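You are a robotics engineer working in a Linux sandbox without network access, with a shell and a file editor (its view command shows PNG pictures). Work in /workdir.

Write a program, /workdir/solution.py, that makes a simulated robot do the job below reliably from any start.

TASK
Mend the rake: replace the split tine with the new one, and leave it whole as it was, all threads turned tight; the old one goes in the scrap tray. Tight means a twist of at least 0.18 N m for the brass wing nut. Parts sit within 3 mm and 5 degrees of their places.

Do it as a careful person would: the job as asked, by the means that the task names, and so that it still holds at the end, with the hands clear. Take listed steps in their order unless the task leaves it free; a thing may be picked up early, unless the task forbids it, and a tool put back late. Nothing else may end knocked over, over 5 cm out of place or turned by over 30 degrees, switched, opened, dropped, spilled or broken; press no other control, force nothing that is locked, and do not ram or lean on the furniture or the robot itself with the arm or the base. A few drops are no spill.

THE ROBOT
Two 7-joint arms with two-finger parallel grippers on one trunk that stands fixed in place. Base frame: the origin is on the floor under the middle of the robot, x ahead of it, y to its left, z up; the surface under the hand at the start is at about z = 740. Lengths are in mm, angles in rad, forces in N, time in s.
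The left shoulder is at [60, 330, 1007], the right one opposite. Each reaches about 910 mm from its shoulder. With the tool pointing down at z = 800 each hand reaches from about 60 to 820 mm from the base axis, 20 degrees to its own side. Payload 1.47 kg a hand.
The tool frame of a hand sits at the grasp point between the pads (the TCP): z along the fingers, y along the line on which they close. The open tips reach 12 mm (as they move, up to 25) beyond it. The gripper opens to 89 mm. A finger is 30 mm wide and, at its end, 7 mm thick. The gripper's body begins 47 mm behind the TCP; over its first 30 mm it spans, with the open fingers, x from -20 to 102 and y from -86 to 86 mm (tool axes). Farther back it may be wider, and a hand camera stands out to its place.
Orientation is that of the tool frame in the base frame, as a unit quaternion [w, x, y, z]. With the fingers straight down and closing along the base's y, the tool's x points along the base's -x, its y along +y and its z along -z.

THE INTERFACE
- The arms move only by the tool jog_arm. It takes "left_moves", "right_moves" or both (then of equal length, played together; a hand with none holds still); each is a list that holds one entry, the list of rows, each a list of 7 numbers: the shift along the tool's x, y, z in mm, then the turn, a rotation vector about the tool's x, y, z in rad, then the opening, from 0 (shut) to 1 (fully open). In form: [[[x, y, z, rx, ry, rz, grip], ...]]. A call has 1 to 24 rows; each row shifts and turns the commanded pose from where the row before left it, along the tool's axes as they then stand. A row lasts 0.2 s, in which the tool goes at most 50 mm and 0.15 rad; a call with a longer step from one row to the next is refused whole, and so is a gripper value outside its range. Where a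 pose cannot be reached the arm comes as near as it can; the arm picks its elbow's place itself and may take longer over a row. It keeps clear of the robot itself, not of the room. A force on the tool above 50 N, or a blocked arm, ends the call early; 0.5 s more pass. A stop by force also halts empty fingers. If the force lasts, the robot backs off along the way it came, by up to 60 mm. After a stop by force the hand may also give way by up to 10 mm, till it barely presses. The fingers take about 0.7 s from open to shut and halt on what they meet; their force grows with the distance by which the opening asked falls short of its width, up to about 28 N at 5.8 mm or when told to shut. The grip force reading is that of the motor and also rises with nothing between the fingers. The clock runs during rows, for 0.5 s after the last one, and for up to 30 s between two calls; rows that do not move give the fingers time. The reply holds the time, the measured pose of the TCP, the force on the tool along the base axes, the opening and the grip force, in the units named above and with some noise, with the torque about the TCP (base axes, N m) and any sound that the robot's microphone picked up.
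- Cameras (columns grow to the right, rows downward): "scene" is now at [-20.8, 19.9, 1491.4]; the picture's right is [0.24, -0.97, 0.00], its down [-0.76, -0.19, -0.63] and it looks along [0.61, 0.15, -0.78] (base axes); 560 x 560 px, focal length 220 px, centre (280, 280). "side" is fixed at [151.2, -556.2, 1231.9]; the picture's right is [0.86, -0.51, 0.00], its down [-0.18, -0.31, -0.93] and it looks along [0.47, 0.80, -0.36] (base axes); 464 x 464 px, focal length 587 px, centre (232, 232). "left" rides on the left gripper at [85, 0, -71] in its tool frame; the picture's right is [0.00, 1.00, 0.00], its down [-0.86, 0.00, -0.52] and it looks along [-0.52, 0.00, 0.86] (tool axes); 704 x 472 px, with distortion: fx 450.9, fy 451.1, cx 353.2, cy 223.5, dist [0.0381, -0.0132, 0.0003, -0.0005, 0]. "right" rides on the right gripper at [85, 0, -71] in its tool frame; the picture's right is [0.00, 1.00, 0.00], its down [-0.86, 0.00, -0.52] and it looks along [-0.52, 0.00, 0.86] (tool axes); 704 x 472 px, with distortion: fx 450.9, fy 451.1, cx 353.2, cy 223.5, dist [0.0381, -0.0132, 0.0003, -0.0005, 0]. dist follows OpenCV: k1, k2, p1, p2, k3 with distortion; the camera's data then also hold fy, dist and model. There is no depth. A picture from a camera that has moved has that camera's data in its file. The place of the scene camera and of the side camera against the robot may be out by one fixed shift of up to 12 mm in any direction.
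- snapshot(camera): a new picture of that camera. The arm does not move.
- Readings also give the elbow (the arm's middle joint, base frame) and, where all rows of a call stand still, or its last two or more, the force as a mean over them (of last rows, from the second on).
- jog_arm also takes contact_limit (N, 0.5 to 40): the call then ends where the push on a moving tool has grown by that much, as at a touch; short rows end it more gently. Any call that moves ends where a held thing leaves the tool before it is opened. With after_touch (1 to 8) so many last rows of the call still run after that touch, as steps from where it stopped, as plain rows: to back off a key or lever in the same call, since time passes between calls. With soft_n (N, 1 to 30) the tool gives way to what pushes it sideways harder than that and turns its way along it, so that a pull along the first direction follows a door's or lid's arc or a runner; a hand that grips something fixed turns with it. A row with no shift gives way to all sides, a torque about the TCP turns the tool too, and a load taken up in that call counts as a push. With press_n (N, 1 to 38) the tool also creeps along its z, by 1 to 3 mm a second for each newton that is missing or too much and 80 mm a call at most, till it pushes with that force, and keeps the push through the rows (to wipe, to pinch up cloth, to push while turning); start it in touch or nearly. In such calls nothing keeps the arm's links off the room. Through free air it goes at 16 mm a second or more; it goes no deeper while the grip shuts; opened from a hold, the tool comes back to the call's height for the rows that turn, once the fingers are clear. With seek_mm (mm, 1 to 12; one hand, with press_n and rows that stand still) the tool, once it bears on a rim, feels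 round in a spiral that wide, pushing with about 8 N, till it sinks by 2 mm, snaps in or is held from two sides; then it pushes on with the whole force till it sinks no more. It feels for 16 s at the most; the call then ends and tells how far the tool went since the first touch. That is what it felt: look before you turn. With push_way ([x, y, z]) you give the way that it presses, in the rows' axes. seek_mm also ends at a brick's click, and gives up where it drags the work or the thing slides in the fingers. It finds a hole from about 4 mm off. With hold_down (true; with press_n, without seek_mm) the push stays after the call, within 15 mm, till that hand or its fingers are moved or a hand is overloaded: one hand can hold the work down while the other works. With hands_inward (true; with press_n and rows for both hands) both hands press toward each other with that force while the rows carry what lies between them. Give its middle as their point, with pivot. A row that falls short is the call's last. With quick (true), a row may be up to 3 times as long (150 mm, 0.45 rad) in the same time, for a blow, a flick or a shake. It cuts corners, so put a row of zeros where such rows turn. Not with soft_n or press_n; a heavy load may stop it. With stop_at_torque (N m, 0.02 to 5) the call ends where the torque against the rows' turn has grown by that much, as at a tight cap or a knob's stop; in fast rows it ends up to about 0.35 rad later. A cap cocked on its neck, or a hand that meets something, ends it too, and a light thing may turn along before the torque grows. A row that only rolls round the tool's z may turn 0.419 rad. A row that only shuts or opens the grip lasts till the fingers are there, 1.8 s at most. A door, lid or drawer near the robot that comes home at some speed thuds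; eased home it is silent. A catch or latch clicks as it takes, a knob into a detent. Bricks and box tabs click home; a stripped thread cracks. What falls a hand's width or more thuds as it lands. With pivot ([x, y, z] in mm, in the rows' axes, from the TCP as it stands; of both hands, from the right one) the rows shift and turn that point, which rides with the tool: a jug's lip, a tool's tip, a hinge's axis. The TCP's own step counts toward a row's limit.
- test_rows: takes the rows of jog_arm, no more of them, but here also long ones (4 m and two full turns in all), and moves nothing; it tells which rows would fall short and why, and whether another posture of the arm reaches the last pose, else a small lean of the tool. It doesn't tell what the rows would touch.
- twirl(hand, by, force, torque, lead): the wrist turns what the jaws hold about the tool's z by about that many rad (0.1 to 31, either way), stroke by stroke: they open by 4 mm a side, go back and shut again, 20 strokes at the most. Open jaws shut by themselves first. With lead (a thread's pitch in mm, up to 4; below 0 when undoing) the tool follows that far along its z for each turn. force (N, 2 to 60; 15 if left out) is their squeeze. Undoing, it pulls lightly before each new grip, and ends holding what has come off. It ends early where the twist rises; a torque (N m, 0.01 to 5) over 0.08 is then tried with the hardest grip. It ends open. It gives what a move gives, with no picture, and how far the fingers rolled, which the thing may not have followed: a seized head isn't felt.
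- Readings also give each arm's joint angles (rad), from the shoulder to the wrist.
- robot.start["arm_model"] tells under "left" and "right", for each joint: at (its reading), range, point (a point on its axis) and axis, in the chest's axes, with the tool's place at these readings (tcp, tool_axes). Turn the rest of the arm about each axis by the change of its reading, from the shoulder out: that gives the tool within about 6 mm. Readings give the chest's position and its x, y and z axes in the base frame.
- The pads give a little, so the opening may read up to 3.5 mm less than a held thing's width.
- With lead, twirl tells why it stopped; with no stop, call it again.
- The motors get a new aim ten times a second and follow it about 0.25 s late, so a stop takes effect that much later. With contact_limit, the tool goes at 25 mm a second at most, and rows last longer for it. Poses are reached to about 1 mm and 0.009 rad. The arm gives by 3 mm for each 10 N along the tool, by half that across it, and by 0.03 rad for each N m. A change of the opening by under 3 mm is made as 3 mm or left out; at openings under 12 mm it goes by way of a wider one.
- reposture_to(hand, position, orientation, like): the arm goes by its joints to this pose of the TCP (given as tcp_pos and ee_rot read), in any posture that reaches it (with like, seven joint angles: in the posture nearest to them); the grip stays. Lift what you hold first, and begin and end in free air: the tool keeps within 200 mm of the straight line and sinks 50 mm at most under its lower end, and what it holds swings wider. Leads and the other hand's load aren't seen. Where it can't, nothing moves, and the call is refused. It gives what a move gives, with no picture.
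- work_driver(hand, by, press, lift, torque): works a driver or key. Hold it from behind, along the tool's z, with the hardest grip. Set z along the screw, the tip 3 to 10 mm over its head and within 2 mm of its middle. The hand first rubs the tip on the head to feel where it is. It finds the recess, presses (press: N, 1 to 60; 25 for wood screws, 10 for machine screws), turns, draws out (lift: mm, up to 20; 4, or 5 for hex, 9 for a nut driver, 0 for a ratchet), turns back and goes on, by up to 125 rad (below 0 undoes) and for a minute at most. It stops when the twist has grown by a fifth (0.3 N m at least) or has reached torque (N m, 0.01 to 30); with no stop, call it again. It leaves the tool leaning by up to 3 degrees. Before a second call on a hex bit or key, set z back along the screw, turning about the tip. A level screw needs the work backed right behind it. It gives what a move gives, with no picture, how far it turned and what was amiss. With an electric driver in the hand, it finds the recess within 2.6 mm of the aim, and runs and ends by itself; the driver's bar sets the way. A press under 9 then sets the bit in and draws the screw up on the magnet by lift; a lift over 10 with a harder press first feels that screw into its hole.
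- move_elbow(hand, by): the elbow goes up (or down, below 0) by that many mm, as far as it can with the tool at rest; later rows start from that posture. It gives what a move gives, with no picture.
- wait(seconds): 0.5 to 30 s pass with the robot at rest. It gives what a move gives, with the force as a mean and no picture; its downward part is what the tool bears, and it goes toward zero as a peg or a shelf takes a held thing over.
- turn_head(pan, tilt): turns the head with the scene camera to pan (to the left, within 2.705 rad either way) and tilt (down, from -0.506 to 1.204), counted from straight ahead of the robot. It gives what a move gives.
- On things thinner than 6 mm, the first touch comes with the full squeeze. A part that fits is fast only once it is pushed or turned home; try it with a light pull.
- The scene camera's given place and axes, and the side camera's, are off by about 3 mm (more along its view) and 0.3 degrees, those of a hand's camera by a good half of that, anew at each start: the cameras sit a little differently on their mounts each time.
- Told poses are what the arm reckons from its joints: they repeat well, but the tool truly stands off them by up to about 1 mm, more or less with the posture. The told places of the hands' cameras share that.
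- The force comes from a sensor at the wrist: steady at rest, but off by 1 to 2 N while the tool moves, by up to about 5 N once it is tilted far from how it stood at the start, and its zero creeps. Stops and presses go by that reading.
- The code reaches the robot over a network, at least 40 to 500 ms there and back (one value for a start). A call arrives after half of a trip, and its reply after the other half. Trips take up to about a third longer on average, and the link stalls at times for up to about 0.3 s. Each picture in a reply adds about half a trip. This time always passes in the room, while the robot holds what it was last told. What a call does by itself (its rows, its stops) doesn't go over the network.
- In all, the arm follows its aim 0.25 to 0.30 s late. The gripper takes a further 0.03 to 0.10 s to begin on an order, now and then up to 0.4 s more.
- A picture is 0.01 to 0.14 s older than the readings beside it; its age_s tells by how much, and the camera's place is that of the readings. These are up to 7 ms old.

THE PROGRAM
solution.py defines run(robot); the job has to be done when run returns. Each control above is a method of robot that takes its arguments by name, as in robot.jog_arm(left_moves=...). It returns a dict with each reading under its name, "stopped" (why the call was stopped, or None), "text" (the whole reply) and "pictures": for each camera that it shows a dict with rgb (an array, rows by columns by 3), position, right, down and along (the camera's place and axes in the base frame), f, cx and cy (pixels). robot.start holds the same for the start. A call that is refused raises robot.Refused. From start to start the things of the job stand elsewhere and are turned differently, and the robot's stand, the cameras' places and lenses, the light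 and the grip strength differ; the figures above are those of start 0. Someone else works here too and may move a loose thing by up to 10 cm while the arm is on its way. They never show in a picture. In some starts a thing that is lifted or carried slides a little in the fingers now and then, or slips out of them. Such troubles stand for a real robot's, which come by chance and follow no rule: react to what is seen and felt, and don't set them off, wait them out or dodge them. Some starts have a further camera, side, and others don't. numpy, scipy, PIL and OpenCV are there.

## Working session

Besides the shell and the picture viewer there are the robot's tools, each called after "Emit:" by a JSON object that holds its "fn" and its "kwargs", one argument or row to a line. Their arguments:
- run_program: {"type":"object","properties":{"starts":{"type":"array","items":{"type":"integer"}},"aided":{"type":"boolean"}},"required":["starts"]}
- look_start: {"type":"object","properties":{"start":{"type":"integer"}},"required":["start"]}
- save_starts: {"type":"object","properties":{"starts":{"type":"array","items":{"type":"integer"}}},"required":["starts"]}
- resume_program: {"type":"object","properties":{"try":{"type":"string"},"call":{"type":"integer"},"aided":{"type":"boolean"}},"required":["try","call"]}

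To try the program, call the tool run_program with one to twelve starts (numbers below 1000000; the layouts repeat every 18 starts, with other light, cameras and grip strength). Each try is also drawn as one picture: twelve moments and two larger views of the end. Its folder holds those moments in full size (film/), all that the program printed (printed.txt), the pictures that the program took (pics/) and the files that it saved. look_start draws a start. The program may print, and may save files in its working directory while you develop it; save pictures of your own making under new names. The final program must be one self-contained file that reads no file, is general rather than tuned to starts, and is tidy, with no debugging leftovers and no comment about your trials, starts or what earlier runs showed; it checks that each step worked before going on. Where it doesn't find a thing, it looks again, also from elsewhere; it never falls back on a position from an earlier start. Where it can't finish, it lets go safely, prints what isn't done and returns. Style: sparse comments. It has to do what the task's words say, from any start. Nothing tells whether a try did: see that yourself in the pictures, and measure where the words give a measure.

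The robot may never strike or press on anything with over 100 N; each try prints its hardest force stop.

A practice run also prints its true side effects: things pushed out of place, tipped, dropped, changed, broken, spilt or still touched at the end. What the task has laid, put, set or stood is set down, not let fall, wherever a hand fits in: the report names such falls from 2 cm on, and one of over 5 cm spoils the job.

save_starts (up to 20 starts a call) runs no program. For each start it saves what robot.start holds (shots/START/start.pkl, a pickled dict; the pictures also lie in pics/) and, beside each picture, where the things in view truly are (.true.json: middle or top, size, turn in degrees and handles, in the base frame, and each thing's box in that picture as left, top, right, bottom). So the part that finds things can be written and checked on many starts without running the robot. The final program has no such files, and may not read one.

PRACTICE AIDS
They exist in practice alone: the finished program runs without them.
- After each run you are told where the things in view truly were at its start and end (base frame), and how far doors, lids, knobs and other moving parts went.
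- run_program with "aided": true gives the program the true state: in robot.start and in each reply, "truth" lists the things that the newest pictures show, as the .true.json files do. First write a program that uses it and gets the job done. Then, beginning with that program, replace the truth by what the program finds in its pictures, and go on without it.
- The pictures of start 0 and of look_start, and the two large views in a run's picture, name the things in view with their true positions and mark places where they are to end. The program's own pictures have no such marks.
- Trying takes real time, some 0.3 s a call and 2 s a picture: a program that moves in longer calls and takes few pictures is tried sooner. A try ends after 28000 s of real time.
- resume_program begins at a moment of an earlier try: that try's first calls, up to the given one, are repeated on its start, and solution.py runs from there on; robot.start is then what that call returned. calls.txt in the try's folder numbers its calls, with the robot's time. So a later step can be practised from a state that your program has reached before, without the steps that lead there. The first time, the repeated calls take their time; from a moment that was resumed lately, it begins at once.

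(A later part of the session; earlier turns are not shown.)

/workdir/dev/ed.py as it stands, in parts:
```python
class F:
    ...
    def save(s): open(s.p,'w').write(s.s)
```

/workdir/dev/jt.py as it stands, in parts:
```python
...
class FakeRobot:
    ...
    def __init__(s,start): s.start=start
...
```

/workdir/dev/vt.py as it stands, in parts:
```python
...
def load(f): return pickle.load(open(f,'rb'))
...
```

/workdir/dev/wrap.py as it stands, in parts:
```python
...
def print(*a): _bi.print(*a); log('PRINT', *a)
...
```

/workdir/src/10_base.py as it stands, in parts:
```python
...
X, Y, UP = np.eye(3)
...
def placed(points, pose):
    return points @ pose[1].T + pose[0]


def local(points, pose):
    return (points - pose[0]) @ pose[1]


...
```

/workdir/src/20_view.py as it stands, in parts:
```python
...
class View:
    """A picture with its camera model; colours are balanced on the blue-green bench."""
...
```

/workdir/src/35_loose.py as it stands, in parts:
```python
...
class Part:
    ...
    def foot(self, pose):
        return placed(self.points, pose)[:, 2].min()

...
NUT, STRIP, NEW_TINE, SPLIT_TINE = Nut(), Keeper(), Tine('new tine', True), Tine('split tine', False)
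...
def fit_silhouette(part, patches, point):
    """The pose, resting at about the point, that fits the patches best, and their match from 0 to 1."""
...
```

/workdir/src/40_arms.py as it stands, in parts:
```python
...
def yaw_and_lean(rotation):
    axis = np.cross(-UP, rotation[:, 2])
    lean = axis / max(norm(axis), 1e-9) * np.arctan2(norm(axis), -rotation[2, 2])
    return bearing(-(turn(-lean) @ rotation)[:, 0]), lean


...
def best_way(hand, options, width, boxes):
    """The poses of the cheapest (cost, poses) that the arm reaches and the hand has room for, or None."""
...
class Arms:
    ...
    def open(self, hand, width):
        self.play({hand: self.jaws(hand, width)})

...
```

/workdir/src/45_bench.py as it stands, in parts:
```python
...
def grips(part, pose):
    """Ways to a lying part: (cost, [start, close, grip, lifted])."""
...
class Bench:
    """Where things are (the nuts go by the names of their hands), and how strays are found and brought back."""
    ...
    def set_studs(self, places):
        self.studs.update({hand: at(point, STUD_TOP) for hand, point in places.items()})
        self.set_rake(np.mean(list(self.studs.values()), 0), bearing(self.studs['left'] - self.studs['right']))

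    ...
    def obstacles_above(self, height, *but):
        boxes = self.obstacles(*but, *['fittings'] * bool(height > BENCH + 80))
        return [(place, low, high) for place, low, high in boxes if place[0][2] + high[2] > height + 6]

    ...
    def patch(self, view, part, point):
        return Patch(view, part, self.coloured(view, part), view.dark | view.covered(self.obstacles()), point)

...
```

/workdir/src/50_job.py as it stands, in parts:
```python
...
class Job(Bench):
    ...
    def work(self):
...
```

```bash
cd /workdir && cat src/50_job.py | sed -n 381,680p
```

```text
            arms.jaws(hand, 36)
        arms.travel({hand: (at(self.studs[hand], SAFE_HEIGHT) + 20 * heading(yaw), attitude(yaw))
                     for hand, yaw in yaws.items()})
        ends = [see_keeper(arms.look(hand), middle, self.yaw + PI / 2) for hand in HANDS]
        return all(seen and norm(seen[0] - middle) < 6 for seen in ends)

    def park_keeper(self, slack):
        self.places.pop('keeper', None)
        pose = self.bring_back(STRIP, self.keeper_hand(), self.spots['keeper'], self.camera_to(1), slack)
        self.places['keeper'] = upright(at(placed(STRIP.middle, pose), BENCH + KEEPER[2]), bearing(pose[1][:, 0]))

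    def remove_keeper(self):
        hand = self.keeper_hand()
        if 'keeper' in self.doubtful and not self.keeper_seated():
            self.park_keeper(0)
        else:
            grasp = self.take_keeper(hand, self.on_rake(0, KEEPER_TOP), self.yaw + PI / 2)
            self.arms.rise(hand, 30, 4)
            target = upright(self.spots['keeper'] + KEEPER[2] * UP, self.camera_to(-SIDE[hand]))
            self.set_down(hand, compose(target, inverse(grasp)), 36)
            seen = see_keeper(self.arms.look(hand), target[0], self.yaw + PI / 2, 12)
            if seen is None:
                raise Again('the keeper does not lie where it was put')
            self.places['keeper'] = upright(*seen)
        self.doubtful.remove('keeper')

    def align_keeper(self, hand, grasp):
        """Brings both holes over their studs, each end judged by the nearer camera; returns the pose in the hand."""
        arms, watcher = self.arms, other(hand)
        yaw, height = self.camera_to(SIDE[hand]) + PI, STUD_TOP + KEEPER[2] + 12
        aside = upright(self.on_rake(0, height) - 25 * self.rake[1][:, 0], yaw)
        arms.travel({hand: compose(aside, inverse(grasp))})
        arms.jaws(watcher, FULL_OPENING)
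        arms.travel({watcher: (at(self.studs[watcher], height + 40), attitude(self.camera_to(SIDE[watcher]))),
                     hand: arms.pose(hand)}, height + 50)
        gripped = grasp
        for step in range(4):
            views, tool = {side: arms.look(side) for side in HANDS}, arms.pose(hand)
            if step == 0:
                studs = {side: see_stud(views[side], self.studs[side], STUD_TOP - BEAM_TOP, 4) for side in HANDS}
                self.set_studs({side: stud for side, stud in studs.items() if stud is not None})
                self.set_studs({side: self.on_rake(STUD_SPAN * SIDE[side], STUD_TOP) for side in HANDS})
            seen, found = fit_held(views[hand], lambda eye: keeper_outline(eye, 0), tool, gripped,
                                   rad([0, -3, 3, -6, 6, -10, 10]), 8)
            if found > 0.45:
                grasp = seen
            far, found = fit_held(views[watcher], lambda eye: keeper_outline(eye, 50), tool,
                                  compose(grasp, upright(LEVEL, PI)), reach=5)
            holes = [placed(way * STUD_SPAN * X, compose(tool, grasp)) for way in (1, -1)]
            misses = [self.studs[hand] - holes[0], self.studs[watcher] - holes[1]]
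            if found > 0.45:
                misses[1] = self.studs[watcher] - placed(STUD_SPAN * X, compose(tool, far))
            level = abs(holes[0][2] - holes[1][2]) < 5
            if level and max(norm(misses[0][:2]), abs(misses[1] @ self.rake[1][:, 0])) < 0.6:
                break
            yaw = bearing(self.studs[hand] - holes[1] - misses[1])
            goal = compose(upright(at(self.studs[hand], height - 5) - STUD_SPAN * heading(yaw), yaw), inverse(grasp))
            arms.go(hand, goal, step=10)
        return grasp

    def lower_keeper(self, hand, grasp):
        """Feels the keeper down over the studs; returns by how much it is still too high."""
        arms = self.arms
        for limit in (4, 9):
            arms.feel(hand, raised(arms.pose(hand), KEEPER_TOP - 3 - placed(grasp[0], arms.pose(hand))[2]), limit=limit)
            high = placed(grasp[0], arms.pose(hand))[2] - KEEPER_TOP
            if not 3 < high < 20:
                break
        return high

    def refit_keeper(self):
        arms, hand = self.arms, self.keeper_hand()
        if 'keeper' in self.doubtful:
            if self.keeper_seated():
                return
            self.park_keeper(130)
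        middle, rotation = self.places.pop('keeper')
        grasp = self.take_keeper(hand, middle, bearing(rotation[:, 0]))
        for _ in range(4):
            grasp = self.align_keeper(hand, grasp)
            high = self.lower_keeper(hand, grasp)
            if high < 6:
                break
            arms.rise(hand, 36 - high, 6)
        else:
            raise Again('the keeper will not go onto the studs')
        arms.open(hand, 36)
        arms.rise(hand, 40, 15)
        if not self.keeper_seated():
            raise Again('the keeper does not sit on the rake')

    # ---- the tines

    def head_places(self):
        return [self.on_rake(TINE_PITCH * (index - TINES // 2), HEAD_TOP) for index in range(TINES)]

    def find_split_tine(self):
        """The one grey head in the row of pale ones."""
        hand = 'left'
        self.arms.jaws(hand, FULL_OPENING)
        for side in (-1, 1):
            rotation = pitched(self.camera_to(side), rad(-30))
            point = self.on_rake(0, HEAD_TOP + 245) - rotation @ CAMERA
            self.arms.travel({hand: within_reach(hand, (point, rotation))})
            view = self.arms.look(hand)
            pale = [view.share(view.yellow, ring(4, 0)[:, 0] + top) > 0.5 for top in self.head_places()]
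            if pale.count(False) == 1:
                self.socket = TINE_PITCH * (pale.index(False) - TINES // 2)
                return
        raise Again('the split tine cannot be told from the sound ones')

    def draw_tine(self, hand, tine, top, yaw, pitch, behind, depth):
        """Pulls a standing tine straight up by its head; returns its pose in the hand, or None if it isn't there."""
        arms = self.arms
        arms.jaws(hand, 32)
        arms.travel({hand: raised(tine_grip(top, yaw, pitch, behind), 50)})
        seen = see_head(arms.look(hand), top, 11 if tine is NEW_TINE else 5, tine.pale)
        if seen is None and tine.name in self.doubtful:
            return None
        top = top if seen is None else seen
        self.doubtful.add(tine.name)
        arms.reach_for(hand, tine_grip(top, yaw, pitch, behind), 20)
        arms.grip(hand, 14, 17.5)
        grasp = compose(inverse(arms.pose(hand)), upright(top, yaw))
        arms.rise(hand, 12, 4)
        arms.rise(hand, depth + 8, 12)
        return grasp[0] * [1, 0, 1], grasp[1]

    def sink_tine(self, hand, goal, depth):
        """Feels for a hole with a tine's point, sinks the tine and lets go; tells whether it could."""
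        def push(limit, *goals):
            arms.feel(hand, *goals, raised(goal, -3), limit=limit, step=5)
            return arms.pose(hand)[0][2] - goal[0][2]

        arms, yaw = self.arms, yaw_and_lean(goal[1])[0]
        for shift in [LEVEL] + [4.5 * heading(yaw + angle) for angle in rad([0, 180, 60, 240, 120, 300])]:
            over = goal[0] + shift, goal[1]
            arms.go(hand, raised(over, depth + 12), step=10)
            high = push(4, raised(over, depth - 14))
            if 3 < high < depth - 8:
                high = push(8)
            if high < 18:
                arms.open(hand, 32)
                arms.rise(hand, 30, 10)
                return True
            arms.rise(hand, depth + 14 - high, 12)
        return False

    def held_tine(self, hand, view, grasp):
        """The tine's pose in the hand, where it has moved since it was gripped."""
        seen, found = fit_held(view, tine_outline, self.arms.pose(hand), grasp, rad(np.arange(-32, 33, 4)), 3)
        tips = [placed(-TINE_LENGTH * UP, pose) for pose in (grasp, seen)]
        if found < 0.45 or norm(tips[0] - tips[1]) < 3:
            return grasp
        return seen[0] * [1, 0, 1], turn(rotvec(seen[1] @ grasp[1].T) * Y) @ grasp[1]

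    def tray_ways(self, grasp):
        """Ways to stand the tine's tip in the tray and lower its head, while it swings between the pads."""
        middle, tray_yaw = self.tray
        hinge, length = placed(-5 * UP, grasp), TINE_LENGTH - 5
        swing = -righting_pitch(grasp)
        first = np.clip(rad(50) - swing, rad(-20), rad(22))
        for yaw in (tray_yaw, tray_yaw + PI):
            tip = at(middle, TRAY_FLOOR + 2) + 55 * heading(yaw)
            for roll in (0, 8, -8, 16, -16, 24, -24, 32, -32):
                for start, last in ((first, 0), (first, -15), (first - rad(15), -15)):
                    poses = []
                    for pitch, slope in np.linspace((start, swing + start), (rad(last), rad(84)), 4):
                        rotation = pitched(yaw, pitch, rad(roll))
                        poses.append((tip - length * pitched(yaw, slope, rad(roll))[:, 2] - rotation @ hinge, rotation))
                    yield abs(roll) + abs(last) / 2 + 40 * (first - start), poses

    def lay_in_tray(self, hand, grasp):
        arms = self.arms
        for _ in range(5):
            way = best_way(hand, self.tray_ways(grasp), 26, self.obstacles('tray'))
            if way is None:
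                raise Again('the hand has no room to lower the split tine into the tray')
            before, view = self.tray, self.look_down(hand, self.tray[0], yaw_and_lean(way[0][1])[0], BENCH + 220, -15)
            grasp = self.held_tine(hand, view, grasp)
            if not self.see_tray(view):
                self.find_tray()
            elif norm(self.tray[0] - before[0]) < 15:
                break
        way = best_way(hand, self.tray_ways(grasp), 26, self.obstacles('tray')) or way
        arms.go(hand, within_reach(hand, raised(way[0], 100)), raised(way[0], 35), raised(way[0], 12))
        arms.feel(hand, *way, limit=7, step=4)
        arms.open(hand, 26)
        arms.rise(hand, 40, 15)

    def tine_in_tray(self, hand, yaw):
        self.arms.jaws(hand, 60)
        view = self.look_down(hand, self.tray[0], yaw, BENCH + 200, -15)
        if not self.see_tray(view):
            self.find_tray()
            view = self.look_down(hand, self.tray[0], yaw, BENCH + 200, -15)
        inside = view.covered([(self.places['tray'], np.array([-62, -47, -17]), np.array([62, 47, -17]))])
        shaded = inside & (view.light < 0.6 * np.median(view.light[inside]))
        return any(blob.length > 50 and blob.width > 9 for blob in view.blobs(shaded, TRAY_FLOOR + 6, 100))

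    def scrap_split_tine(self):
        hand, top = 'left', self.on_rake(self.socket, HEAD_TOP)
        grasp = self.draw_tine(hand, SPLIT_TINE, top, self.camera_to(-1), rad(30), 6, SOCKET_DEPTH)
        if grasp:
            self.lay_in_tray(hand, grasp)
        if not self.tine_in_tray(hand, self.arms.yaw(hand)) or (grasp is None and self.setbacks < 4):
            self.bring_back(SPLIT_TINE, hand, at(self.tray[0], TRAY_FLOOR), self.tray[1])

    def new_tine_seated(self, hand):
        top = self.on_rake(self.socket, HEAD_TOP)
        self.arms.jaws(hand, 32)
        self.arms.travel({hand: raised(tine_grip(top, self.camera_to(1), rad(20), 9), 60)})
        return see_head(self.arms.look(hand), top, 2.5) is not None

    def stand_new_tine(self, hand):
        """Picks the fallen tine up by its head and stands it in its holder again, with the hand level."""
        pose = self.bring_back(NEW_TINE, hand, self.middle_spot(), self.camera_to(1))
        taker, grasp = self.pick_up(NEW_TINE, pose, hand)
        if taker != hand:
            raise Again('the new tine cannot be picked up')
        pitch, head = righting_pitch(grasp), grasp[0] * [1, 0, 1]
        rotations = [pitched(self.camera_to(1) - rad(swing), pitch) for swing in (10, 25, 40)]
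        options = [(index, [(self.holder - rotation @ head, rotation)]) for index, rotation in enumerate(rotations)]
        way = best_way(hand, options, 32, self.obstacles('holder'))
        if -1.7 < pitch < 0 and abs(head[0]) < 12 and way:
            self.arms.travel({hand: raised(way[0], 80)}, TINE_HEIGHT)
            if self.sink_tine(hand, way[0], HOLDER_DEPTH):
                return
        raise Again('the new tine will not go back into its holder')

    def fit_new_tine(self):
        arms, hand, yaw = self.arms, 'right', self.camera_to(1)
        self.places.pop('spare', None)
        if NEW_TINE.name in self.doubtful and self.new_tine_seated(hand):
            return
        grasp = self.draw_tine(hand, NEW_TINE, self.holder, yaw, rad(20), 9, HOLDER_DEPTH)
        if grasp is None:
            self.stand_new_tine(hand)
            raise Again('the new tine had fallen')
        for _ in range(3):
            top, beside = (self.on_rake(self.socket + shift, HEAD_TOP) for shift in (0, TINE_PITCH))
            arms.travel({hand: compose(upright(top + 122 * UP, yaw), inverse(grasp))}, TINE_HEIGHT)
            view = arms.look(hand)
            grasp = self.held_tine(hand, view, grasp)
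            seen = see_head(view, beside, 2.5)
            if seen is not None:
                top = top + 0.7 * (seen - beside)
            if self.sink_tine(hand, compose(upright(top, yaw), inverse(grasp)), SOCKET_DEPTH):
                break
        else:
            raise Again('the new tine will not go into its hole')
        if not self.new_tine_seated(hand):
            raise Again('the new tine does not sit in its hole')

    # ---- all of it

    def clear_hands(self):
        """Sets down whatever is held and brings the open hands up."""
        arms = self.arms
        for hand in HANDS:
            try:
                if arms.held[hand]:
                    above = at(self.middle_spot(), TINE_HEIGHT), attitude(self.camera_to(1))
                    arms.travel({hand: above}, TINE_HEIGHT)
                    arms.feel(hand, raised(above, BENCH + 20 - TINE_HEIGHT), step=5)
                if arms.opening[hand] == 0:
                    arms.open(hand, np.clip(arms.width(hand) + 16, 30, FULL_OPENING))
                here = arms.pose(hand)
                arms.go(hand, within_reach(hand, (at(here[0], max(here[0][2], SAFE_HEIGHT)), here[1])), step=20)
            except (Again, arms.robot.Refused) as reason:
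                print(f'While clearing the {hand} hand: {reason}.')

    def withdraw(self):
        self.arms.travel({hand: rest_pose(hand) for hand in HANDS})

    def attempt(self, step):
        for self.setbacks in range(10):
            try:
                step()
                return True
            except (Again, self.arms.robot.Refused) as reason:
                print(f'Setback: {reason}.')
                self.clear_hands()
        return False

    def work(self):
        steps = [('find the rake', self.find_rake), ('check the cameras', self.calibrate),
                 ('find the tray', self.find_tray), ('find the new tine', self.find_spare),
                 ('find room for the parts', self.choose_spots), ('take the nuts off', self.remove_nuts),
                 ('take the keeper off', self.remove_keeper), ('find the split tine', self.find_split_tine),
                 ('put the split tine in the tray', self.scrap_split_tine), ('fit the new tine', self.fit_new_tine),
                 ('put the keeper back', self.refit_keeper), ('screw the nuts tight', self.screw_nuts)]
        while steps and self.attempt(steps[0][1]):
            steps.pop(0)
        print(f'Not done: {"; ".join(name for name, _ in steps)}.' if steps else 'The rake is mended.')
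        self.attempt(self.withdraw)


def run(robot):
    Job(robot).work()
```

```bash
cd /workdir && ls runs/023_start504/pics | tr '\n' ' ' | sed 's/[0-9]*_[a-z]*\.json //g'; ls runs/023_start504/film
```

```text
000_left.png 000_right.png 000_scene.png 000_side.png 005_left.png 006_right.png 008_left.png 009_right.png 012_left.png 013_right.png 015_left.png 016_right.png 020_left.png 024_right.png 029_left.png 030_right.png 033_left.png 034_right.png 079_left.png 083_left.png 085_left.png 088_left.png 090_right.png 092_right.png 095_right.png 114_left.png 126_left.png 130_left.png 133_left.png 141_left.png 148_left.png 152_right.png 160_right.png 167_right.png 172_left.png 180_left.png 181_right.png 183_left.png 184_right.png 186_left.png 187_right.png 189_left.png 190_right.png 196_left.png 197_right.png 202_left.png 208_left.png 215_right.png 221_right.png 229_left.png 230_right.png 237_left.png 241_left.png 244_left.png 246_left.png 257_left.png 260_left.png 263_left.png 266_left.png 277_left.png 280_left.png 283_left.png 285_left.png 296_left.png 299_left.png 301_left.png 303_left.png 314_left.png 317_left.png 319_left.png 321_left.png 332_left.png 335_left.png 338_left.png 340_left.png 350_left.png 354_left.png 356_left.png 358_left.png 368_left.png 372_left.png 374_left.png 376_left.png 386_left.png 390_left.png 393_left.png 395_left.png 00_0s.png
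01_30s.png
02_67s.png
03_91s.png
04_128s.png
05_165s.png
06_232s.png
07_289s.png
08_403s.png
09_503s.png
10_656s.png
11_693s.png
```

```bash
cd /workdir && python3 -c "
from PIL import Image
import json
d='runs/023_start504/pics/'
names=['202_left','208_left','229_left','237_left','241_left','244_left','246_left','257_left','266_left']
im=Image.new('RGB',(704*3,472*3))
for i,n in enumerate(names):
    im.paste(Image.open(d+n+'.png').convert('RGB'),((i%3)*704,(i//3)*472))
    j=json.load(open(d+n+'.json'))
    print(n,{k:j[k] for k in j if k in('position','along','time')})
im.resize((1584,1062)).save('/tmp/m.png')
"; sed -n 140,200p runs/023_start504/calls.txt | tr '\n' ';'
```

```text
202_left {'position': [442.5, 352.7, 877.2], 'along': [-0.1561, -0.4907, -0.8572]}
208_left {'position': [569.5, 253.3, 993.8], 'along': [0.0072, -0.5106, -0.8598]}
229_left {'position': [571.5, 109.7, 1006.5], 'along': [-0.0041, 0.5151, -0.8571]}
237_left {'position': [569.3, 254.2, 1006.6], 'along': [0.002, -0.5123, -0.8588]}
241_left {'position': [419.7, 415.4, 1050.9], 'along': [0.0002, -0.5108, -0.8597]}
244_left {'position': [481.3, 103.0, 1050.7], 'along': [0.0001, 0.5125, -0.8587]}
246_left {'position': [479.0, 301.6, 1051.4], 'along': [0.008, -0.5164, -0.8563]}
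257_left {'position': [570.8, 254.4, 1005.4], 'along': [0.0005, -0.519, -0.8548]}
266_left {'position': [479.7, 302.9, 1049.9], 'along': [0.0052, -0.518, -0.8554]}
140 286.9 s jog_arm;141 288.9 s jog_arm;142 290.4 s jog_arm;143 293.6 s jog_arm;144 295.7 s reposture_to;145 296.9 s jog_arm;146 297.0 s snapshot;147 297.2 s snapshot;148 299.4 s jog_arm;149 299.5 s snapshot;150 299.7 s snapshot;151 301.4 s jog_arm;152 301.5 s snapshot;153 301.7 s snapshot;154 303.5 s jog_arm;155 303.6 s snapshot;156 303.7 s snapshot;157 308.7 s jog_arm;158 309.7 s jog_arm;159 311.4 s jog_arm;160 313.4 s jog_arm;161 313.5 s snapshot;162 313.7 s snapshot;163 316.0 s reposture_to;164 317.2 s jog_arm;165 319.3 s reposture_to;166 320.9 s jog_arm;167 321.0 s snapshot;168 322.4 s jog_arm;169 324.4 s jog_arm;170 325.9 s jog_arm;171 329.4 s jog_arm;172 329.5 s snapshot;173 331.6 s jog_arm;174 333.8 s jog_arm;175 334.8 s jog_arm;176 336.5 s jog_arm;177 338.6 s reposture_to;178 340.2 s jog_arm;179 340.3 s snapshot;180 341.7 s jog_arm;181 343.7 s jog_arm;182 344.9 s jog_arm;183 349.8 s jog_arm;184 349.9 s snapshot;185 351.9 s jog_arm;186 353.8 s jog_arm;187 360.8 s jog_arm;188 361.8 s jog_arm;189 363.5 s jog_arm;190 367.1 s jog_arm;191 367.2 s snapshot;192 367.4 s snapshot;193 369.4 s reposture_to;194 370.8 s jog_arm;195 372.0 s jog_arm;196 374.6 s reposture_to;197 375.8 s jog_arm;198 379.4 s jog_arm;199 379.5 s snapshot;200 381.4 s reposture_to;
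```

View /tmp/m.png

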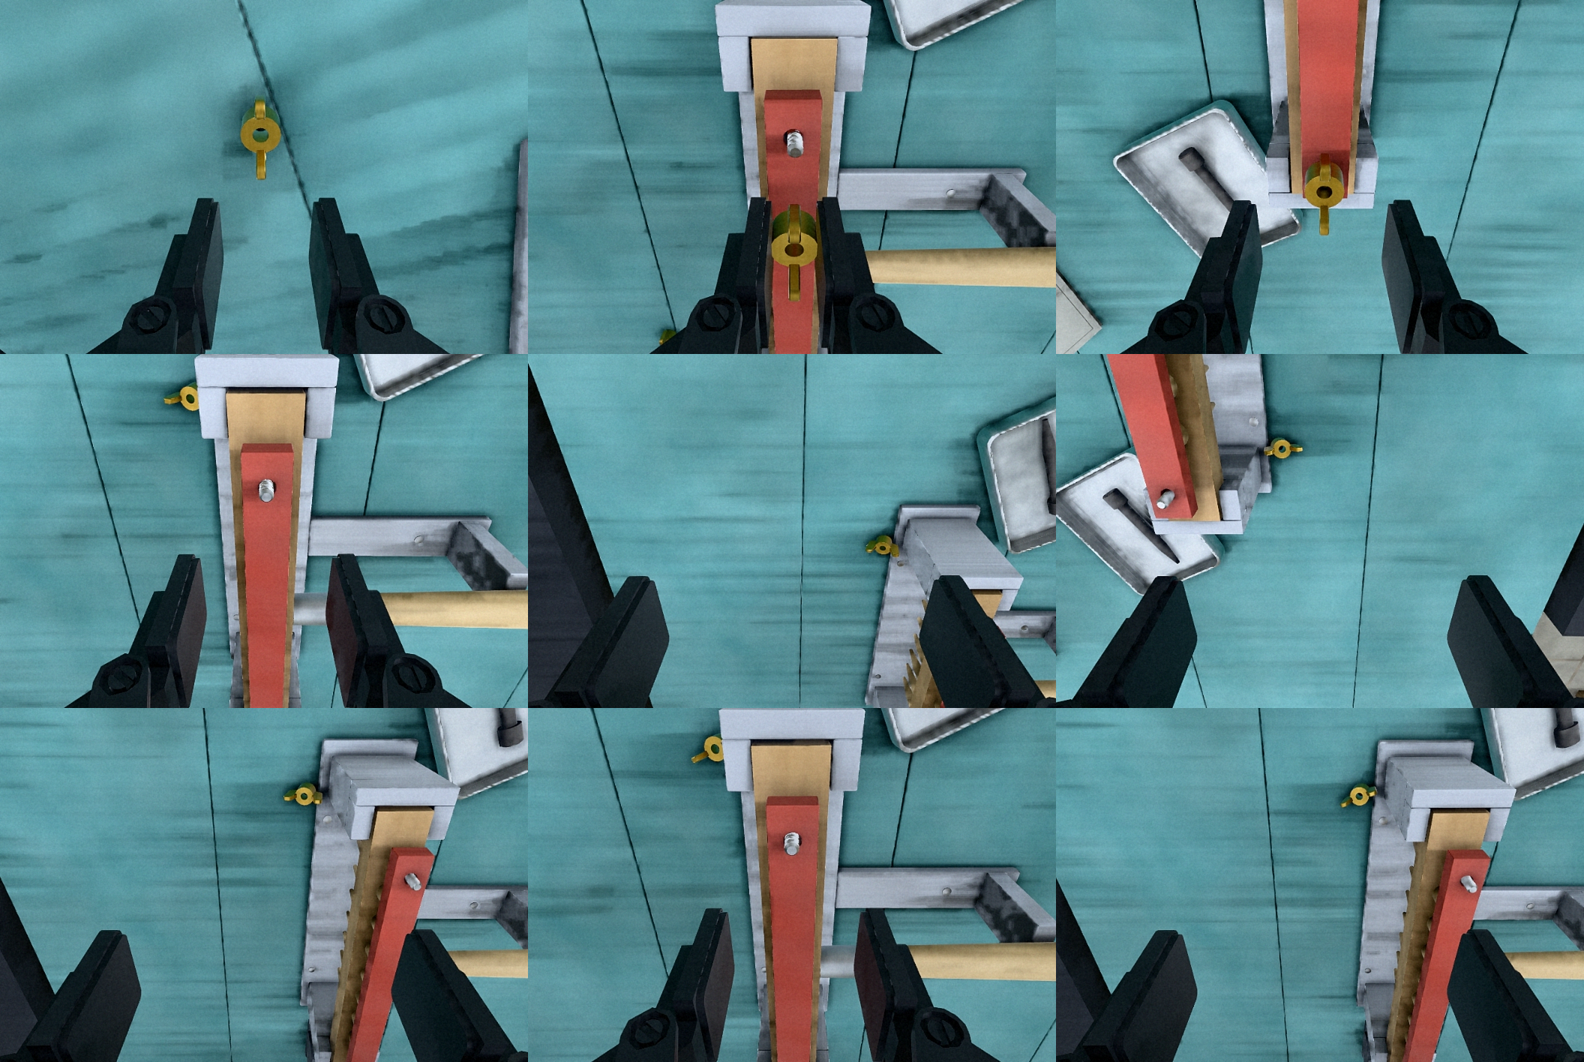

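```bash
cd /workdir && cat dev/jt.py; cat /tmp/t.py; cat dev/wrap.py; cat build.sh; cat runs/023_start504/pics/244_left.json
```

```text
import glob,pickle,sys,json,time
for f in sorted(glob.glob('/workdir/src/*.py')): exec(compile(open(f).read(),f,'exec'))
_s=open('/workdir/dev/vt.py').read().split('\n'); exec('\n'.join(_s[2:]))
class FakeRobot:
    class Refused(Exception): pass
    def __init__(s,start): s.start=start
def job_for(s):
    st=load(f'/workdir/shots/{s}/start.pkl'); j=Job(FakeRobot(st)); 
    return j
def true_things(s):
    out={}
    for f in sorted(glob.glob(f'/workdir/shots/{s}/pics/*.true.json')):
        d=json.load(open(f))
        for t in (d if isinstance(d,list) else d.get('things',d.get('truth'))): out.setdefault(t['name'],t)
    return out
exec(open('/workdir/dev/jt.py').read())
class A:
    def __getattr__(s,n): return lambda *a,**k: None
    def pose(s,h): return LEVEL,np.eye(3)
def test(rx,ry,part,p,R,owner,tray=None,keeper=None,spare=False):
    j=Bench(FakeRobot({})); j.set_rake(np.array([rx,ry,0.]),PI/2); j.places['holder']=upright(j.on_rake(-250,BENCH)); spare and j.places.update(spare=j.places['holder'])
    if tray: j.places['tray']=upright([*tray[:2],TRAY_RIM],rad(tray[2]))
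    if keeper: j.places['keeper']=upright([*keeper,752],PI/2)
    j.arms=A(); pose=part.resting(np.array(p,float),R); got=[]
    sh=j.send_hand; t=time.time()
    def spy(*a):
        r=sh(*a); got.append(r)
        if r[0]:
            y,l=yaw_and_lean(r[1][2][1]); print('  ',r[0],'yaw',round(np.degrees(y)%360),'lean',np.degrees(l[:2]).round(),'tips',local(placed(25*UP,r[1][2]),j.rake).round(),'shift',(r[1][3][0]-r[1][2][0]).round(),f'{time.time()-t:.1f}s')
        return r
    j.send_hand=spy; print(part.name,local(np.array(p),j.rake),end='')
    if j.pick_up(part,pose,owner)[0] is None:
        try: j.drag(part,pose,owner)
        except Again as e: print('  ',e,f'{time.time()-t:.1f}s')
L=lambda a: turn(rad(a)*UP)@turn(rad(87)*Y)
test(620,-70,STRIP,(562,-65,740),turn(PI/2*UP),'right')
test(670,70,STRIP,(590,65,740),turn(PI/2*UP),'left')
test(570,30,NUT,(612,-170,740),turn(rad(156)*UP)@turn(PI/2*X),'right')
test(670,-20,NUT,(698,356,744),turn(rad(128)*UP)@turn(PI/2*X),'left',(702,308,-118))
test(570,80,NEW_TINE,(495,-43,740),L(83),'right',None,(457,70))
test(570,80,NEW_TINE,(515,43,740),L(83),'right',None,(405,80))
test(570,80,NEW_TINE,(530,43,748),L(90),'right',None,(405,80))
test(570,-20,NEW_TINE,(570,-205,740),L(0),'right')
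test(570,-20,NEW_TINE,(630,-80,740),L(90),'right')
test(620,-20,SPLIT_TINE,(680,80,740),L(60),'left')
test(670,-20,SPLIT_TINE,(730,80,740),L(60),'left')
test(670,-20,SPLIT_TINE,(732,286,744),L(81),'left',(702,307,-117))
test(570,30,SPLIT_TINE,(617,329,740),turn(rad(222)*UP)@turn(rad(115)*Y),'left',(696,358,-129))
for sp in (False,True):
  for rx,ry in ((620,-20),(670,130),(570,-120)):
    for a,rest in ((0,0),(60,2),(150,2),(250,2),(330,2)):
        test(rx,ry,NUT,(rx+10,ry-182,740 if rest else 740),turn(rad(a)*UP)@NUT.rests[rest],'right',spare=sp)


# ======== development wrapper (not part of the final program)
import pickle as _pickle, sys as _sys, time as _time, traceback as _tb, builtins as _bi
np.set_printoptions(precision=2, suppress=True, linewidth=250)
_LOG = open('log.txt', 'w')
def log(*a): _bi.print(*a, file=_LOG, flush=True)
def print(*a): _bi.print(*a); log('PRINT', *a)
def _where():
    f, names = _sys._getframe(2), []
    while f:
        if f.f_code.co_name not in ('play', 'run_through', 'attempt', '_attempt_logged', 'work', 'run', '_run', 'call', 'look', '<dictcomp>', '<module>', '_wrapped') and f.f_globals is globals(): names.append(f.f_code.co_name)
        f = f.f_back
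    return names[::-1]
class _Spy:
    def __init__(s, r): s.r = r; s.start = r.start; s.Refused = r.Refused; s.n = 0; s.last = dict(r.start)
    def __getattr__(s, name):
        def call(**kw):
            where = _where(); s.n += 1
            rep = _inject(s, kw) if name == 'jog_arm' and _SLIP else getattr(s.r, name)(**kw)
            if name == 'snapshot':
                cam = kw['camera']; st = {k: v for k, v in s.last.items() if k not in ('pictures', 'arm_model')}
                if 'truth' in rep: st['truth'] = rep['truth']
                job = _JOB[0]
                _pickle.dump({'pic': rep['pictures'][cam], 'rep': st, 'err': job.arms.mount_error.get(cam, LEVEL), 'rake': job.rake, 'studs': dict(job.studs), 'places': dict(job.places), 'on_stud': set(job.on_stud)}, open(f"{s.n:03d}_{'-'.join(where[-2:])}_{cam}.pkl", 'wb'))
                log(s.n, 'snap', cam, '.'.join(where[-4:]))
                if 'locate' in where:
                    for t in rep.get('truth', []):
                        if 'tilt' in t and (t['tilt'] > 3 or t['centre'][2] < 790) and 'tray' not in t['name']: log('       T', t['name'], t['centre'], t['yaw'], t['tilt'], t['foot_top_z'])
                return rep
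            s.last.update(rep)
            for h in HANDS:
                if h + '_moves' in kw or kw.get('hand') == h:
                    q = s.last[h + '_ee_rot']; y, l = yaw_and_lean(Rotation.from_quat([*q[1:], q[0]]).as_matrix())
                    log(f"{s.n} {'.'.join(where[-3:])} t={rep.get('time')} {h[0]} p={s.last[h+'_tcp_pos']} y={np.degrees(y)%360:.1f} l={np.degrees(l[:2]).round(1)} F={s.last[h+'_contact_force']} T={s.last[h+'_torque'][2]} w={s.last[h+'_grip_width']} j={np.round(s.last[h+'_joint angles'], 1)[[0, 1, 4]].tolist()}")
            extra = [l for l in rep.get('text', '').split('\n') if l and not l.startswith(('time', 'left_', 'right_', 'chest', 'head', 'left joints', 'right joints', 'stops so far'))]
            if extra: log('    >>', ' | '.join(extra))
            return rep
        return call
_SLIP, _PLAN = {}, {}
def _inject(s, kw):
    for h in list(_SLIP):
        if h + '_moves' not in kw: continue
        rows = kw[h + '_moves'][0]
        if rows[0][6] > 0: del _SLIP[h]; log('    (no slip injected)'); continue
        if _SLIP[h] >= len(rows): _SLIP[h] -= len(rows); continue
        k = _SLIP.pop(h); w = min((s.last[h + '_grip_width'] + 7) / 88.8, 1)
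        s.r.jog_arm(**{h + '_moves': [rows[:k] + [[0] * 6 + [w]]][:24]})
        rep = dict(s.r.jog_arm(**{h + '_moves': [[[0] * 6 + [w]] * 3 + [[0] * 7] * 2]})); s.n += 1
        log('    INJECTED slip', h, rep[h + '_tcp_pos']); rep[h + '_grip_width'] = 0.0
        return rep
    return s.r.jog_arm(**kw)
_grip = Arms.grip
def _gripped(arms, hand, least, most):
    _grip(arms, hand, least, most)
    names = _where(); step = [n for n in names if n in ('remove_nuts', 'remove_keeper', 'scrap_split_tine', 'fit_new_tine', 'refit_keeper', 'screw_nuts')]
    key = (step[0] if step else '', hand, 'pick_up' in names)
    if _PLAN.get(key): _SLIP[hand] = _PLAN[key].pop(0); log('    slip planned', key, _SLIP[hand])
Arms.grip = _gripped
def _fmt(v):
    if isinstance(v, (tuple, list)):
        if len(v) == 2 and isinstance(v[1], np.ndarray) and v[1].shape == (3, 3): return f'<{v[0]} z={v[1][:, 2].round(3).tolist()} x={v[1][:, 0].round(3).tolist()}>'
        return '(' + ', '.join(map(_fmt, v)) + ')'
    if isinstance(v, dict): return '{' + ', '.join(f'{k}: {_fmt(x)}' for k, x in v.items()) + '}'
    return f'{v:.3f}' if isinstance(v, float) else str(v)
def _trace(owner, name):
    f = owner[name] if isinstance(owner, dict) else getattr(owner, name)
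    def _wrapped(*a, **k):
        r = f(*a, **k); log('      ', name, '->', _fmt(r)); return r
    if isinstance(owner, dict): owner[name] = _wrapped
    else: setattr(owner, name, _wrapped)
for _n in ('see_nut', 'see_stud', 'see_head', 'see_keeper', 'spot_tray', 'fit_held', 'triangulate', 'fit_silhouette'): _trace(globals(), _n)
for _n in ('held_tine', 'tine_in_tray', 'new_tine_seated', 'take_keeper', 'draw_tine', 'fetch_nut', 'sink_nut', 'locate', 'pick_up', 'drag', 'keeper_seated', 'sink_tine'):
    if hasattr(Job, _n): _trace(Job, _n)
_JOB = [None]
_SKIP = []
_attempt = Job.attempt
def _attempt_logged(job, step):
    if step.__name__ in _SKIP: return True
    state = {k: v for k, v in job.__dict__.items() if k not in ('arms', 'overview')}
    arms = {k: getattr(job.arms, k) for k in ('opening', 'held', 'mount_error')}
    _pickle.dump((state, arms), open(f'state_{job.arms.robot.n:03d}_{step.__name__}.pk', 'wb'))
    log('STEP', step.__name__, 'after call', job.arms.robot.n, 't', job.arms.state['time'], 'studs', _fmt(job.studs), 'err', _fmt(job.arms.mount_error))
    return _attempt(job, step)
Job.attempt = _attempt_logged
def run(robot):
    spy = _Spy(robot); _JOB[0] = job = Job(spy)
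    try: _main(job)
    except Exception:
        log(_tb.format_exc()); _bi.print(_tb.format_exc()[-900:])
    _bi.print('time', spy.last['time'], 'calls', spy.n)
def _main(job): job.work()
#!/bin/bash
# build.sh [dev [extra.py]]
cd /workdir; cat src/*.py > solution.py
if [ "$1" = dev ]; then cat dev/wrap.py $2 >> solution.py; fi
python3 -m py_compile solution.py && python3 -m pyflakes solution.py 2>/dev/null; wc -l solution.py
{"position": [481.3, 103.0, 1050.7], "right": [-1.0, -0.0014, -0.0009], "down": [-0.0017, 0.8587, 0.5125], "along": [0.0001, 0.5125, -0.8587], "f": 450.9, "cx": 353.2, "cy": 223.5, "fy": 451.1, "dist": [0.0381, -0.0132, 0.0003, -0.0005, 0], "model": "radial", "age_s": 0.026}
```

```bash
cd /workdir && cat src/10_base.py src/20_view.py
```

```text
"""Mend the rake: wing nuts off, keeper off, split tine to the tray, new tine in, keeper on, nuts tight."""
import copy
import itertools

import cv2
import numpy as np
from scipy.spatial.transform import Rotation

HANDS = ('left', 'right')
SIDE = {'left': 1, 'right': -1}
X, Y, UP = np.eye(3)
LEVEL = np.zeros(3)
PI = np.pi
rad = np.radians
norm = np.linalg.norm

# Heights above the floor and sizes of the parts, in mm.
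BENCH = 740.0
BEAM_TOP = BENCH + 107.5
HEAD_TOP = BENCH + 122.0
KEEPER_TOP = BENCH + 134.0
STUD_TOP = BENCH + 146.0
SPARE_TOP = BENCH + 108.0
TRAY_FLOOR = BENCH + 4.0
TRAY_RIM = BENCH + 25.0
STUD_SPAN, TINE_PITCH, TINES = 112.0, 28.0, 7
KEEPER = np.array([256.0, 22.0, 12.0])
TRAY = np.array([140.0, 110.0])
HUB_RADIUS, HUB_HEIGHT = 8.4, 12.5
WING = np.array([(8.3, 3.0), (15.3, 5.3), (17.5, 18.0), (17.0, 20.3), (15.5, 21.0), (12.5, 20.3), (7.5, 12.5)])
HEAD_RADIUS, HEAD_HEIGHT, TINE_LENGTH = 8.0, 14.5, 100.0


    """A step went wrong and has to be begun again."""


def turn(vector):
    return cv2.Rodrigues(np.asarray(vector, float))[0]


def rotvec(matrix):
    return Rotation.from_matrix(matrix).as_rotvec()


def heading(angle):
    return np.array([np.cos(angle), np.sin(angle), 0.0])


def bearing(vector):
    return np.arctan2(vector[1], vector[0])


def unit(vector):
    return vector / norm(vector)


def at(point, height):
    return np.array([point[0], point[1], height], float)


def near(angle, reference, period=2 * PI):
    return angle + period * np.round((reference - angle) / period)


def raised(pose, by):
    return pose[0] + by * UP, pose[1]


def backed(pose, by):
    return pose[0] - by * pose[1][:, 2], pose[1]


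def upright(point, yaw=0.0):
    return np.asarray(point, float), turn(yaw * UP)


def placed(points, pose):
    return points @ pose[1].T + pose[0]


def local(points, pose):
    return (points - pose[0]) @ pose[1]


def compose(outer, inner):
    return placed(inner[0], outer), outer[1] @ inner[1]


def inverse(pose):
    return -pose[0] @ pose[1], pose[1].T


def cube(middle, reach):
    """A box is a pose with a low and a high corner."""
    return upright(middle), np.full(3, -reach), np.full(3, reach)


# ---------------------------------------------------------------- pictures

class View:
    """A picture with its camera model; colours are balanced on the blue-green bench."""

    def __init__(self, picture, mount_error=LEVEL):
        self.axes = np.array([picture['right'], picture['down'], picture['along']], float)
        self.eye = np.array(picture['position'], float) + mount_error @ self.axes
        self.focal = np.array([picture['f'], picture.get('fy', picture['f'])], float)
        self.centre = np.array([picture['cx'], picture['cy']], float)
        self.dist = np.array(picture.get('dist', np.zeros(5)), float)
        self.image = cv2.GaussianBlur(picture['rgb'].astype(np.float32), (0, 0), 0.7)
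        self.size = np.array(self.image.shape[1::-1])
        red, green, blue = np.log(self.image + 4).transpose(2, 0, 1)
        warm, cool, light = red - green, blue - green, self.image[..., 1]
        bench = (warm < -0.2) & (light > 60) & (self.image.max(2) < 250)
        if bench.mean() > 0.02:
            warm, cool = warm - np.median(warm[bench]) - 0.43, cool - np.median(cool[bench]) - 0.03
            light = light / np.median(light[bench])
        else:
            light = light / np.median(light)
        self.light = light
        self.bench = (warm < -0.22) & (cool > -0.25) & (light > 0.3)
        self.red = (warm > 0.42) & (warm + cool > 0.15) & (light > 0.1)
        self.yellow = (cool < -0.17) & (cool < -0.75 * warm) & (cool < -0.17 + 0.5 * warm) & (light > 0.15)
        self.brass = self.yellow & (cool < -0.5) & (cool < -0.35 - 1.5 * warm)
        self.grey = (abs(warm) < 0.17) & (abs(cool) < 0.17) & (light > 0.3)
        self.dark = light < 0.3

    def hues(self):
        """The same view without shading."""
        other, logs = copy.copy(self), np.log(self.image + 15)
        other.image = 100 + 400 * (logs - logs.mean(2, keepdims=True))
        return other

    def project(self, points):
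        seen = (np.asarray(points, float) - self.eye) @ self.axes.T
        flat = np.clip(seen[..., :2] / np.maximum(seen[..., 2:], 1e-3), -1.4, 1.4)
        k1, k2, p1, p2, k3 = self.dist
        x, y = flat[..., 0], flat[..., 1]
        r2 = x * x + y * y
        gain = 1 + r2 * (k1 + r2 * (k2 + r2 * k3))
        bent = [x * gain + 2 * p1 * x * y + p2 * (r2 + 2 * x * x), y * gain + p1 * (r2 + 2 * y * y) + 2 * p2 * x * y]
        return np.stack(bent, -1) * self.focal + self.centre

    def rays(self, pixels):
        flat = ((np.asarray(pixels, float) - self.centre) / self.focal).reshape(-1, 1, 2)
        flat = cv2.undistortPoints(flat, np.eye(3), self.dist).reshape(-1, 2)
        return np.c_[flat, np.ones(len(flat))] @ self.axes

    def lift(self, pixels, height):
        """Where the rays through the pixels meet a level plane."""
        rays = self.rays(pixels)
        return self.eye + rays * ((height - self.eye[2]) / np.minimum(rays[:, 2:], -0.05))

    def inside(self, pixels, margin=2):
        return np.all((pixels > margin) & (pixels < self.size - 1 - margin), axis=-1)

    def sample(self, layer, pixels):
        grid = np.asarray(pixels, np.float32).reshape(-1, pixels.shape[-2], 2)
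        values = cv2.remap(np.asarray(layer, np.float32), grid, None, cv2.INTER_LINEAR, borderMode=cv2.BORDER_REPLICATE)
        return values.reshape(pixels.shape[:-1] + layer.shape[2:])

    def share(self, layer, points):
        """Mean of a layer over those of the points that are in the picture."""
        pixels = self.project(points)
        seen = self.inside(pixels)
        return float(self.sample(layer, pixels)[seen].mean()) if seen.any() else 0.0

    def covered(self, boxes):
        """Mask of the pixels that show one of the boxes."""
        mask = np.zeros(self.light.shape, np.uint8)
        for pose, low, high in boxes:
            points = placed(np.stack(np.meshgrid(*np.linspace(low, high, 7).T), -1).reshape(-1, 3), pose)
            points = points[(points - self.eye) @ self.axes[2] > 20]
            if len(points):
                cv2.fillConvexPoly(mask, cv2.convexHull(self.project(points).astype(np.int32)), 1)
        return mask.astype(bool)

    def blobs(self, mask, height, least=12):
        """Connected patches of a mask, laid on a level plane."""
        _, labels, stats, _ = cv2.connectedComponentsWithStats(mask.astype(np.uint8))
        for index in np.flatnonzero(stats[:, cv2.CC_STAT_AREA] >= least):
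            if index:
                pixels = np.argwhere(labels == index)[:, ::-1]
                yield Blob(self.lift(pixels[::1 + len(pixels) // 4000], height), self.inside(pixels).all())


class Blob:
    def __init__(self, points, whole):
        self.points, self.whole = points, whole
        middle, sides, angle = cv2.minAreaRect(points[:, :2].astype(np.float32))
        self.middle = at(middle, points[0, 2])
        self.length, self.width = max(sides), min(sides)
        self.yaw = rad(angle) + (PI / 2 if sides[1] > sides[0] else 0)


def grown(mask, pixels):
    return cv2.dilate(mask.astype(np.uint8), np.ones((2 * pixels + 1,) * 2)) > 0


# An outline is an array of short segments, n x 2 x 3.

def chain(points):
    points = np.asarray(points, float)
    return np.stack([points[:-1], points[1:]], 1)


def line(start, end, count):
    return chain(np.linspace(start, end, count + 1))


def ring(radius, height, start=0.0, end=2 * PI, count=32):
    angles = np.linspace(start, end, count + 1)
    return chain(np.c_[radius * np.cos(angles), radius * np.sin(angles), np.full(count + 1, height)])


def crossings(view, outline):
    ends = view.project(outline)
    along = ends[:, 1] - ends[:, 0]
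    return ends.mean(1), along[:, ::-1] * [1, -1] / (norm(along, axis=1, keepdims=True) + 1e-9)


def contrast(view, pixels, across):
    ahead, behind = view.sample(view.image, pixels + across), view.sample(view.image, pixels - across)
    return norm(ahead - behind, axis=-1) / ((ahead + behind).mean(-1) / 2 + 40) * view.inside(pixels)


def slide_to_edges(view, outline, reach, normal=UP):
    """The shift within a plane, up to about reach, that lays an outline best on the picture's edges."""
    middle = outline.mean((0, 1))
    pixels, normals = crossings(view, outline)
    origin = view.project(middle)
    span = int(reach * view.focal[0] / norm(middle - view.eye)) + 1
    shifts = np.mgrid[-span:span + 1, -span:span + 1].reshape(2, -1).T[:, None]
    score = np.minimum(contrast(view, pixels + shifts, 1.2 * normals), 0.4).mean(1)
    ray = view.rays(origin + shifts[score.argmax()])[0]
    return view.eye + ray * ((middle - view.eye) @ normal) / (ray @ normal) - middle


def fit_edges(view, model, guess, spread, reaches=(3, 2, 1.5, 1.5)):
    """Refines the numbers of model(numbers) -> outline; returns them and the share of the outline found."""
    guess, spread = np.array(guess, float), np.array(spread, float)
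    numbers = guess.copy()
    for reach in reaches:
        pixels, normals = crossings(view, model(numbers))
        steps = np.arange(-reach - 0.5, reach + 0.6, 0.25)
        edge = contrast(view, pixels[:, None] + steps[:, None] * normals[:, None], 0.7 * normals[:, None])
        peaks = (edge[:, 1:-1] >= edge[:, :-2]) & (edge[:, 1:-1] > edge[:, 2:])
        ranked = peaks * edge[:, 1:-1] * np.exp(-(steps[1:-1] / reach) ** 2)
        offset = steps[1:-1][ranked.argmax(1)]
        strength = np.clip(ranked.max(1) / 0.12, 0, 1) ** 2
        slopes = np.stack([((crossings(view, model(numbers + nudge))[0] - pixels) * normals).sum(1) / 0.01
                           for nudge in np.diag(0.01 * spread)], 1)
        change = np.zeros(len(numbers))
        for _ in range(4):
            weight = strength / (1 + ((offset - slopes @ change) / (0.35 * reach)) ** 2) ** 2
            change = np.linalg.solve(slopes.T * weight @ slopes + np.eye(len(numbers)),
                                     slopes.T * weight @ offset + (guess - numbers) / spread)
        numbers = numbers + change * spread
    found = (strength > 0.25) & (abs(offset - slopes @ change) < 1.0)
    return numbers, found.sum() / max(view.inside(pixels).sum(), len(pixels) / 2)
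```

```bash
cd /workdir && cat > /tmp/r504.py <<'E'
exec(open('/workdir/dev/jt.py').read())
from PIL import Image
np.set_printoptions(precision=2,suppress=True,linewidth=200)
def pic(n,d='/workdir/runs/023_start504/pics/'):
    j=json.load(open(d+n+'.json')); j['rgb']=np.array(Image.open(d+n+'.png').convert('RGB')); return View(j)
j=Job.__new__(Job); Bench.__init__(j,FakeRobot({})); j.set_studs({'left':np.array([570,192,0.]),'right':np.array([570,-32,0.])}); j.on_stud={'right'}
for a,b in (('244_left','246_left'),('263_left','266_left'),('283_left','285_left'),('301_left','303_left'),('393_left','395_left')):
    vs=[pic(a),pic(b)]; point=np.array([515,205,740.])
    pose,m=fit_silhouette(NUT,[j.patch(v,NUT,point+8*UP) for v in vs],point)
    print(a,pose[0],'z',pose[1][:,2],'x',pose[1][:,0],round(m,2),'foot',NUT.foot(pose))
    way=best_way('left',list(grips(NUT,pose)),NUT.opening,j.obstacles_above(NUT.foot(pose)))
    y,l=yaw_and_lean(way[2][1]); print('   yaw',np.degrees(y)%360,'lean',np.degrees(l),'nut in tool',local(pose[0],way[2]),'axis x in tool',pose[1][:,0]@way[2][1], 'tips',placed(25*UP,way[2]))
E
python3 /tmp/r504.py
```

```text
244_left [520.1  207.38 740.75] z [-0.3  -0.23  0.93] x [-0.95 -0.01 -0.31] 0.8 foot 737.6649292955807
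   yaw 15.811903464131566 lean [ 2.72 -9.62  0.  ] nut in tool [-5.07  1.44 34.98] axis x in tool [0.96 0.25 0.14] tips [514.03 204.16 749.71]
263_left [516.6 206.  740. ] z [0. 0. 1.] x [-0.87 -0.5   0.  ] 0.77 foot 740.0
   yaw 30.000000000000018 lean [ 5.   -8.66  0.  ] nut in tool [-0.95 -0.   37.4 ] axis x in tool [ 0.98  0.   -0.17] tips [513.92 204.45 752.04]
283_left [516. 208. 740.] z [0. 0. 1.] x [-0.85 -0.53  0.  ] 0.82 foot 740.0
   yaw 31.814888640988222 lean [ 10.54 -17.     0.  ] nut in tool [ 7.3  -0.   38.41] axis x in tool [ 0.94 -0.   -0.34] tips [517.93 209.2  755.1 ]
301_left [515.4 210.  740. ] z [0. 0. 1.] x [-0.87 -0.49  0.  ] 0.83 foot 740.0
   yaw 29.537221602470616 lean [ 4.93 -8.7   0.  ] nut in tool [-0.95 -0.   37.4 ] axis x in tool [ 0.98  0.   -0.17] tips [512.71 208.48 752.04]
393_left [516.4 207.6 740. ] z [0. 0. 1.] x [-0.87 -0.5   0.  ] 0.84 foot 740.0
   yaw 30.000000000000018 lean [ 5.   -8.66  0.  ] nut in tool [-0.95 -0.   37.4 ] axis x in tool [ 0.98  0.   -0.17] tips [513.72 206.05 752.04]
```

```bash
cd /workdir && cat > /tmp/x504.py <<'E'
def _main(job):
    Job.check_nuts_orig = Job.check_nuts
    def stop(job, slack):
        if slack and job.setbacks >= 1: raise SystemError('enough')
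        return Job.check_nuts_orig(job, slack)
    Job.check_nuts = stop
    job.work()
E
./build.sh dev /tmp/x504.py; cat runs/023_start508/printed.txt; ls runs/023_start508/pics/*.png | xargs -n1 basename | tr '\n' ' '
```

```text
1896 solution.py
Setback: the keeper does not sit on the rake.
The left nut is tight at 0.48 N m.
The right nut is tight at 0.91 N m.
The rake is mended.
000_left.png 000_right.png 000_scene.png 000_side.png 005_right.png 006_left.png 008_left.png 009_right.png 012_left.png 013_right.png 015_left.png 016_right.png 020_left.png 023_right.png 028_left.png 029_right.png 032_left.png 033_right.png 092_left.png 104_left.png 109_left.png 111_left.png 120_left.png 127_left.png 132_right.png 140_right.png 146_right.png 152_left.png 160_left.png 161_right.png 163_left.png 164_right.png 166_left.png 167_right.png 169_left.png 170_right.png 178_left.png 179_right.png 183_left.png 184_right.png 190_left.png 193_left.png 195_left.png 211_left.png 213_left.png 215_left.png 217_left.png 225_left.png 226_right.png 228_left.png 229_right.png 235_left.png 236_right.png 241_left.png 246_left.png 254_right.png 259_right.png 266_left.png 267_right.png 269_left.png 270_right.png 311_left.png 312_right.png 314_left.png 315_right.png 
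```

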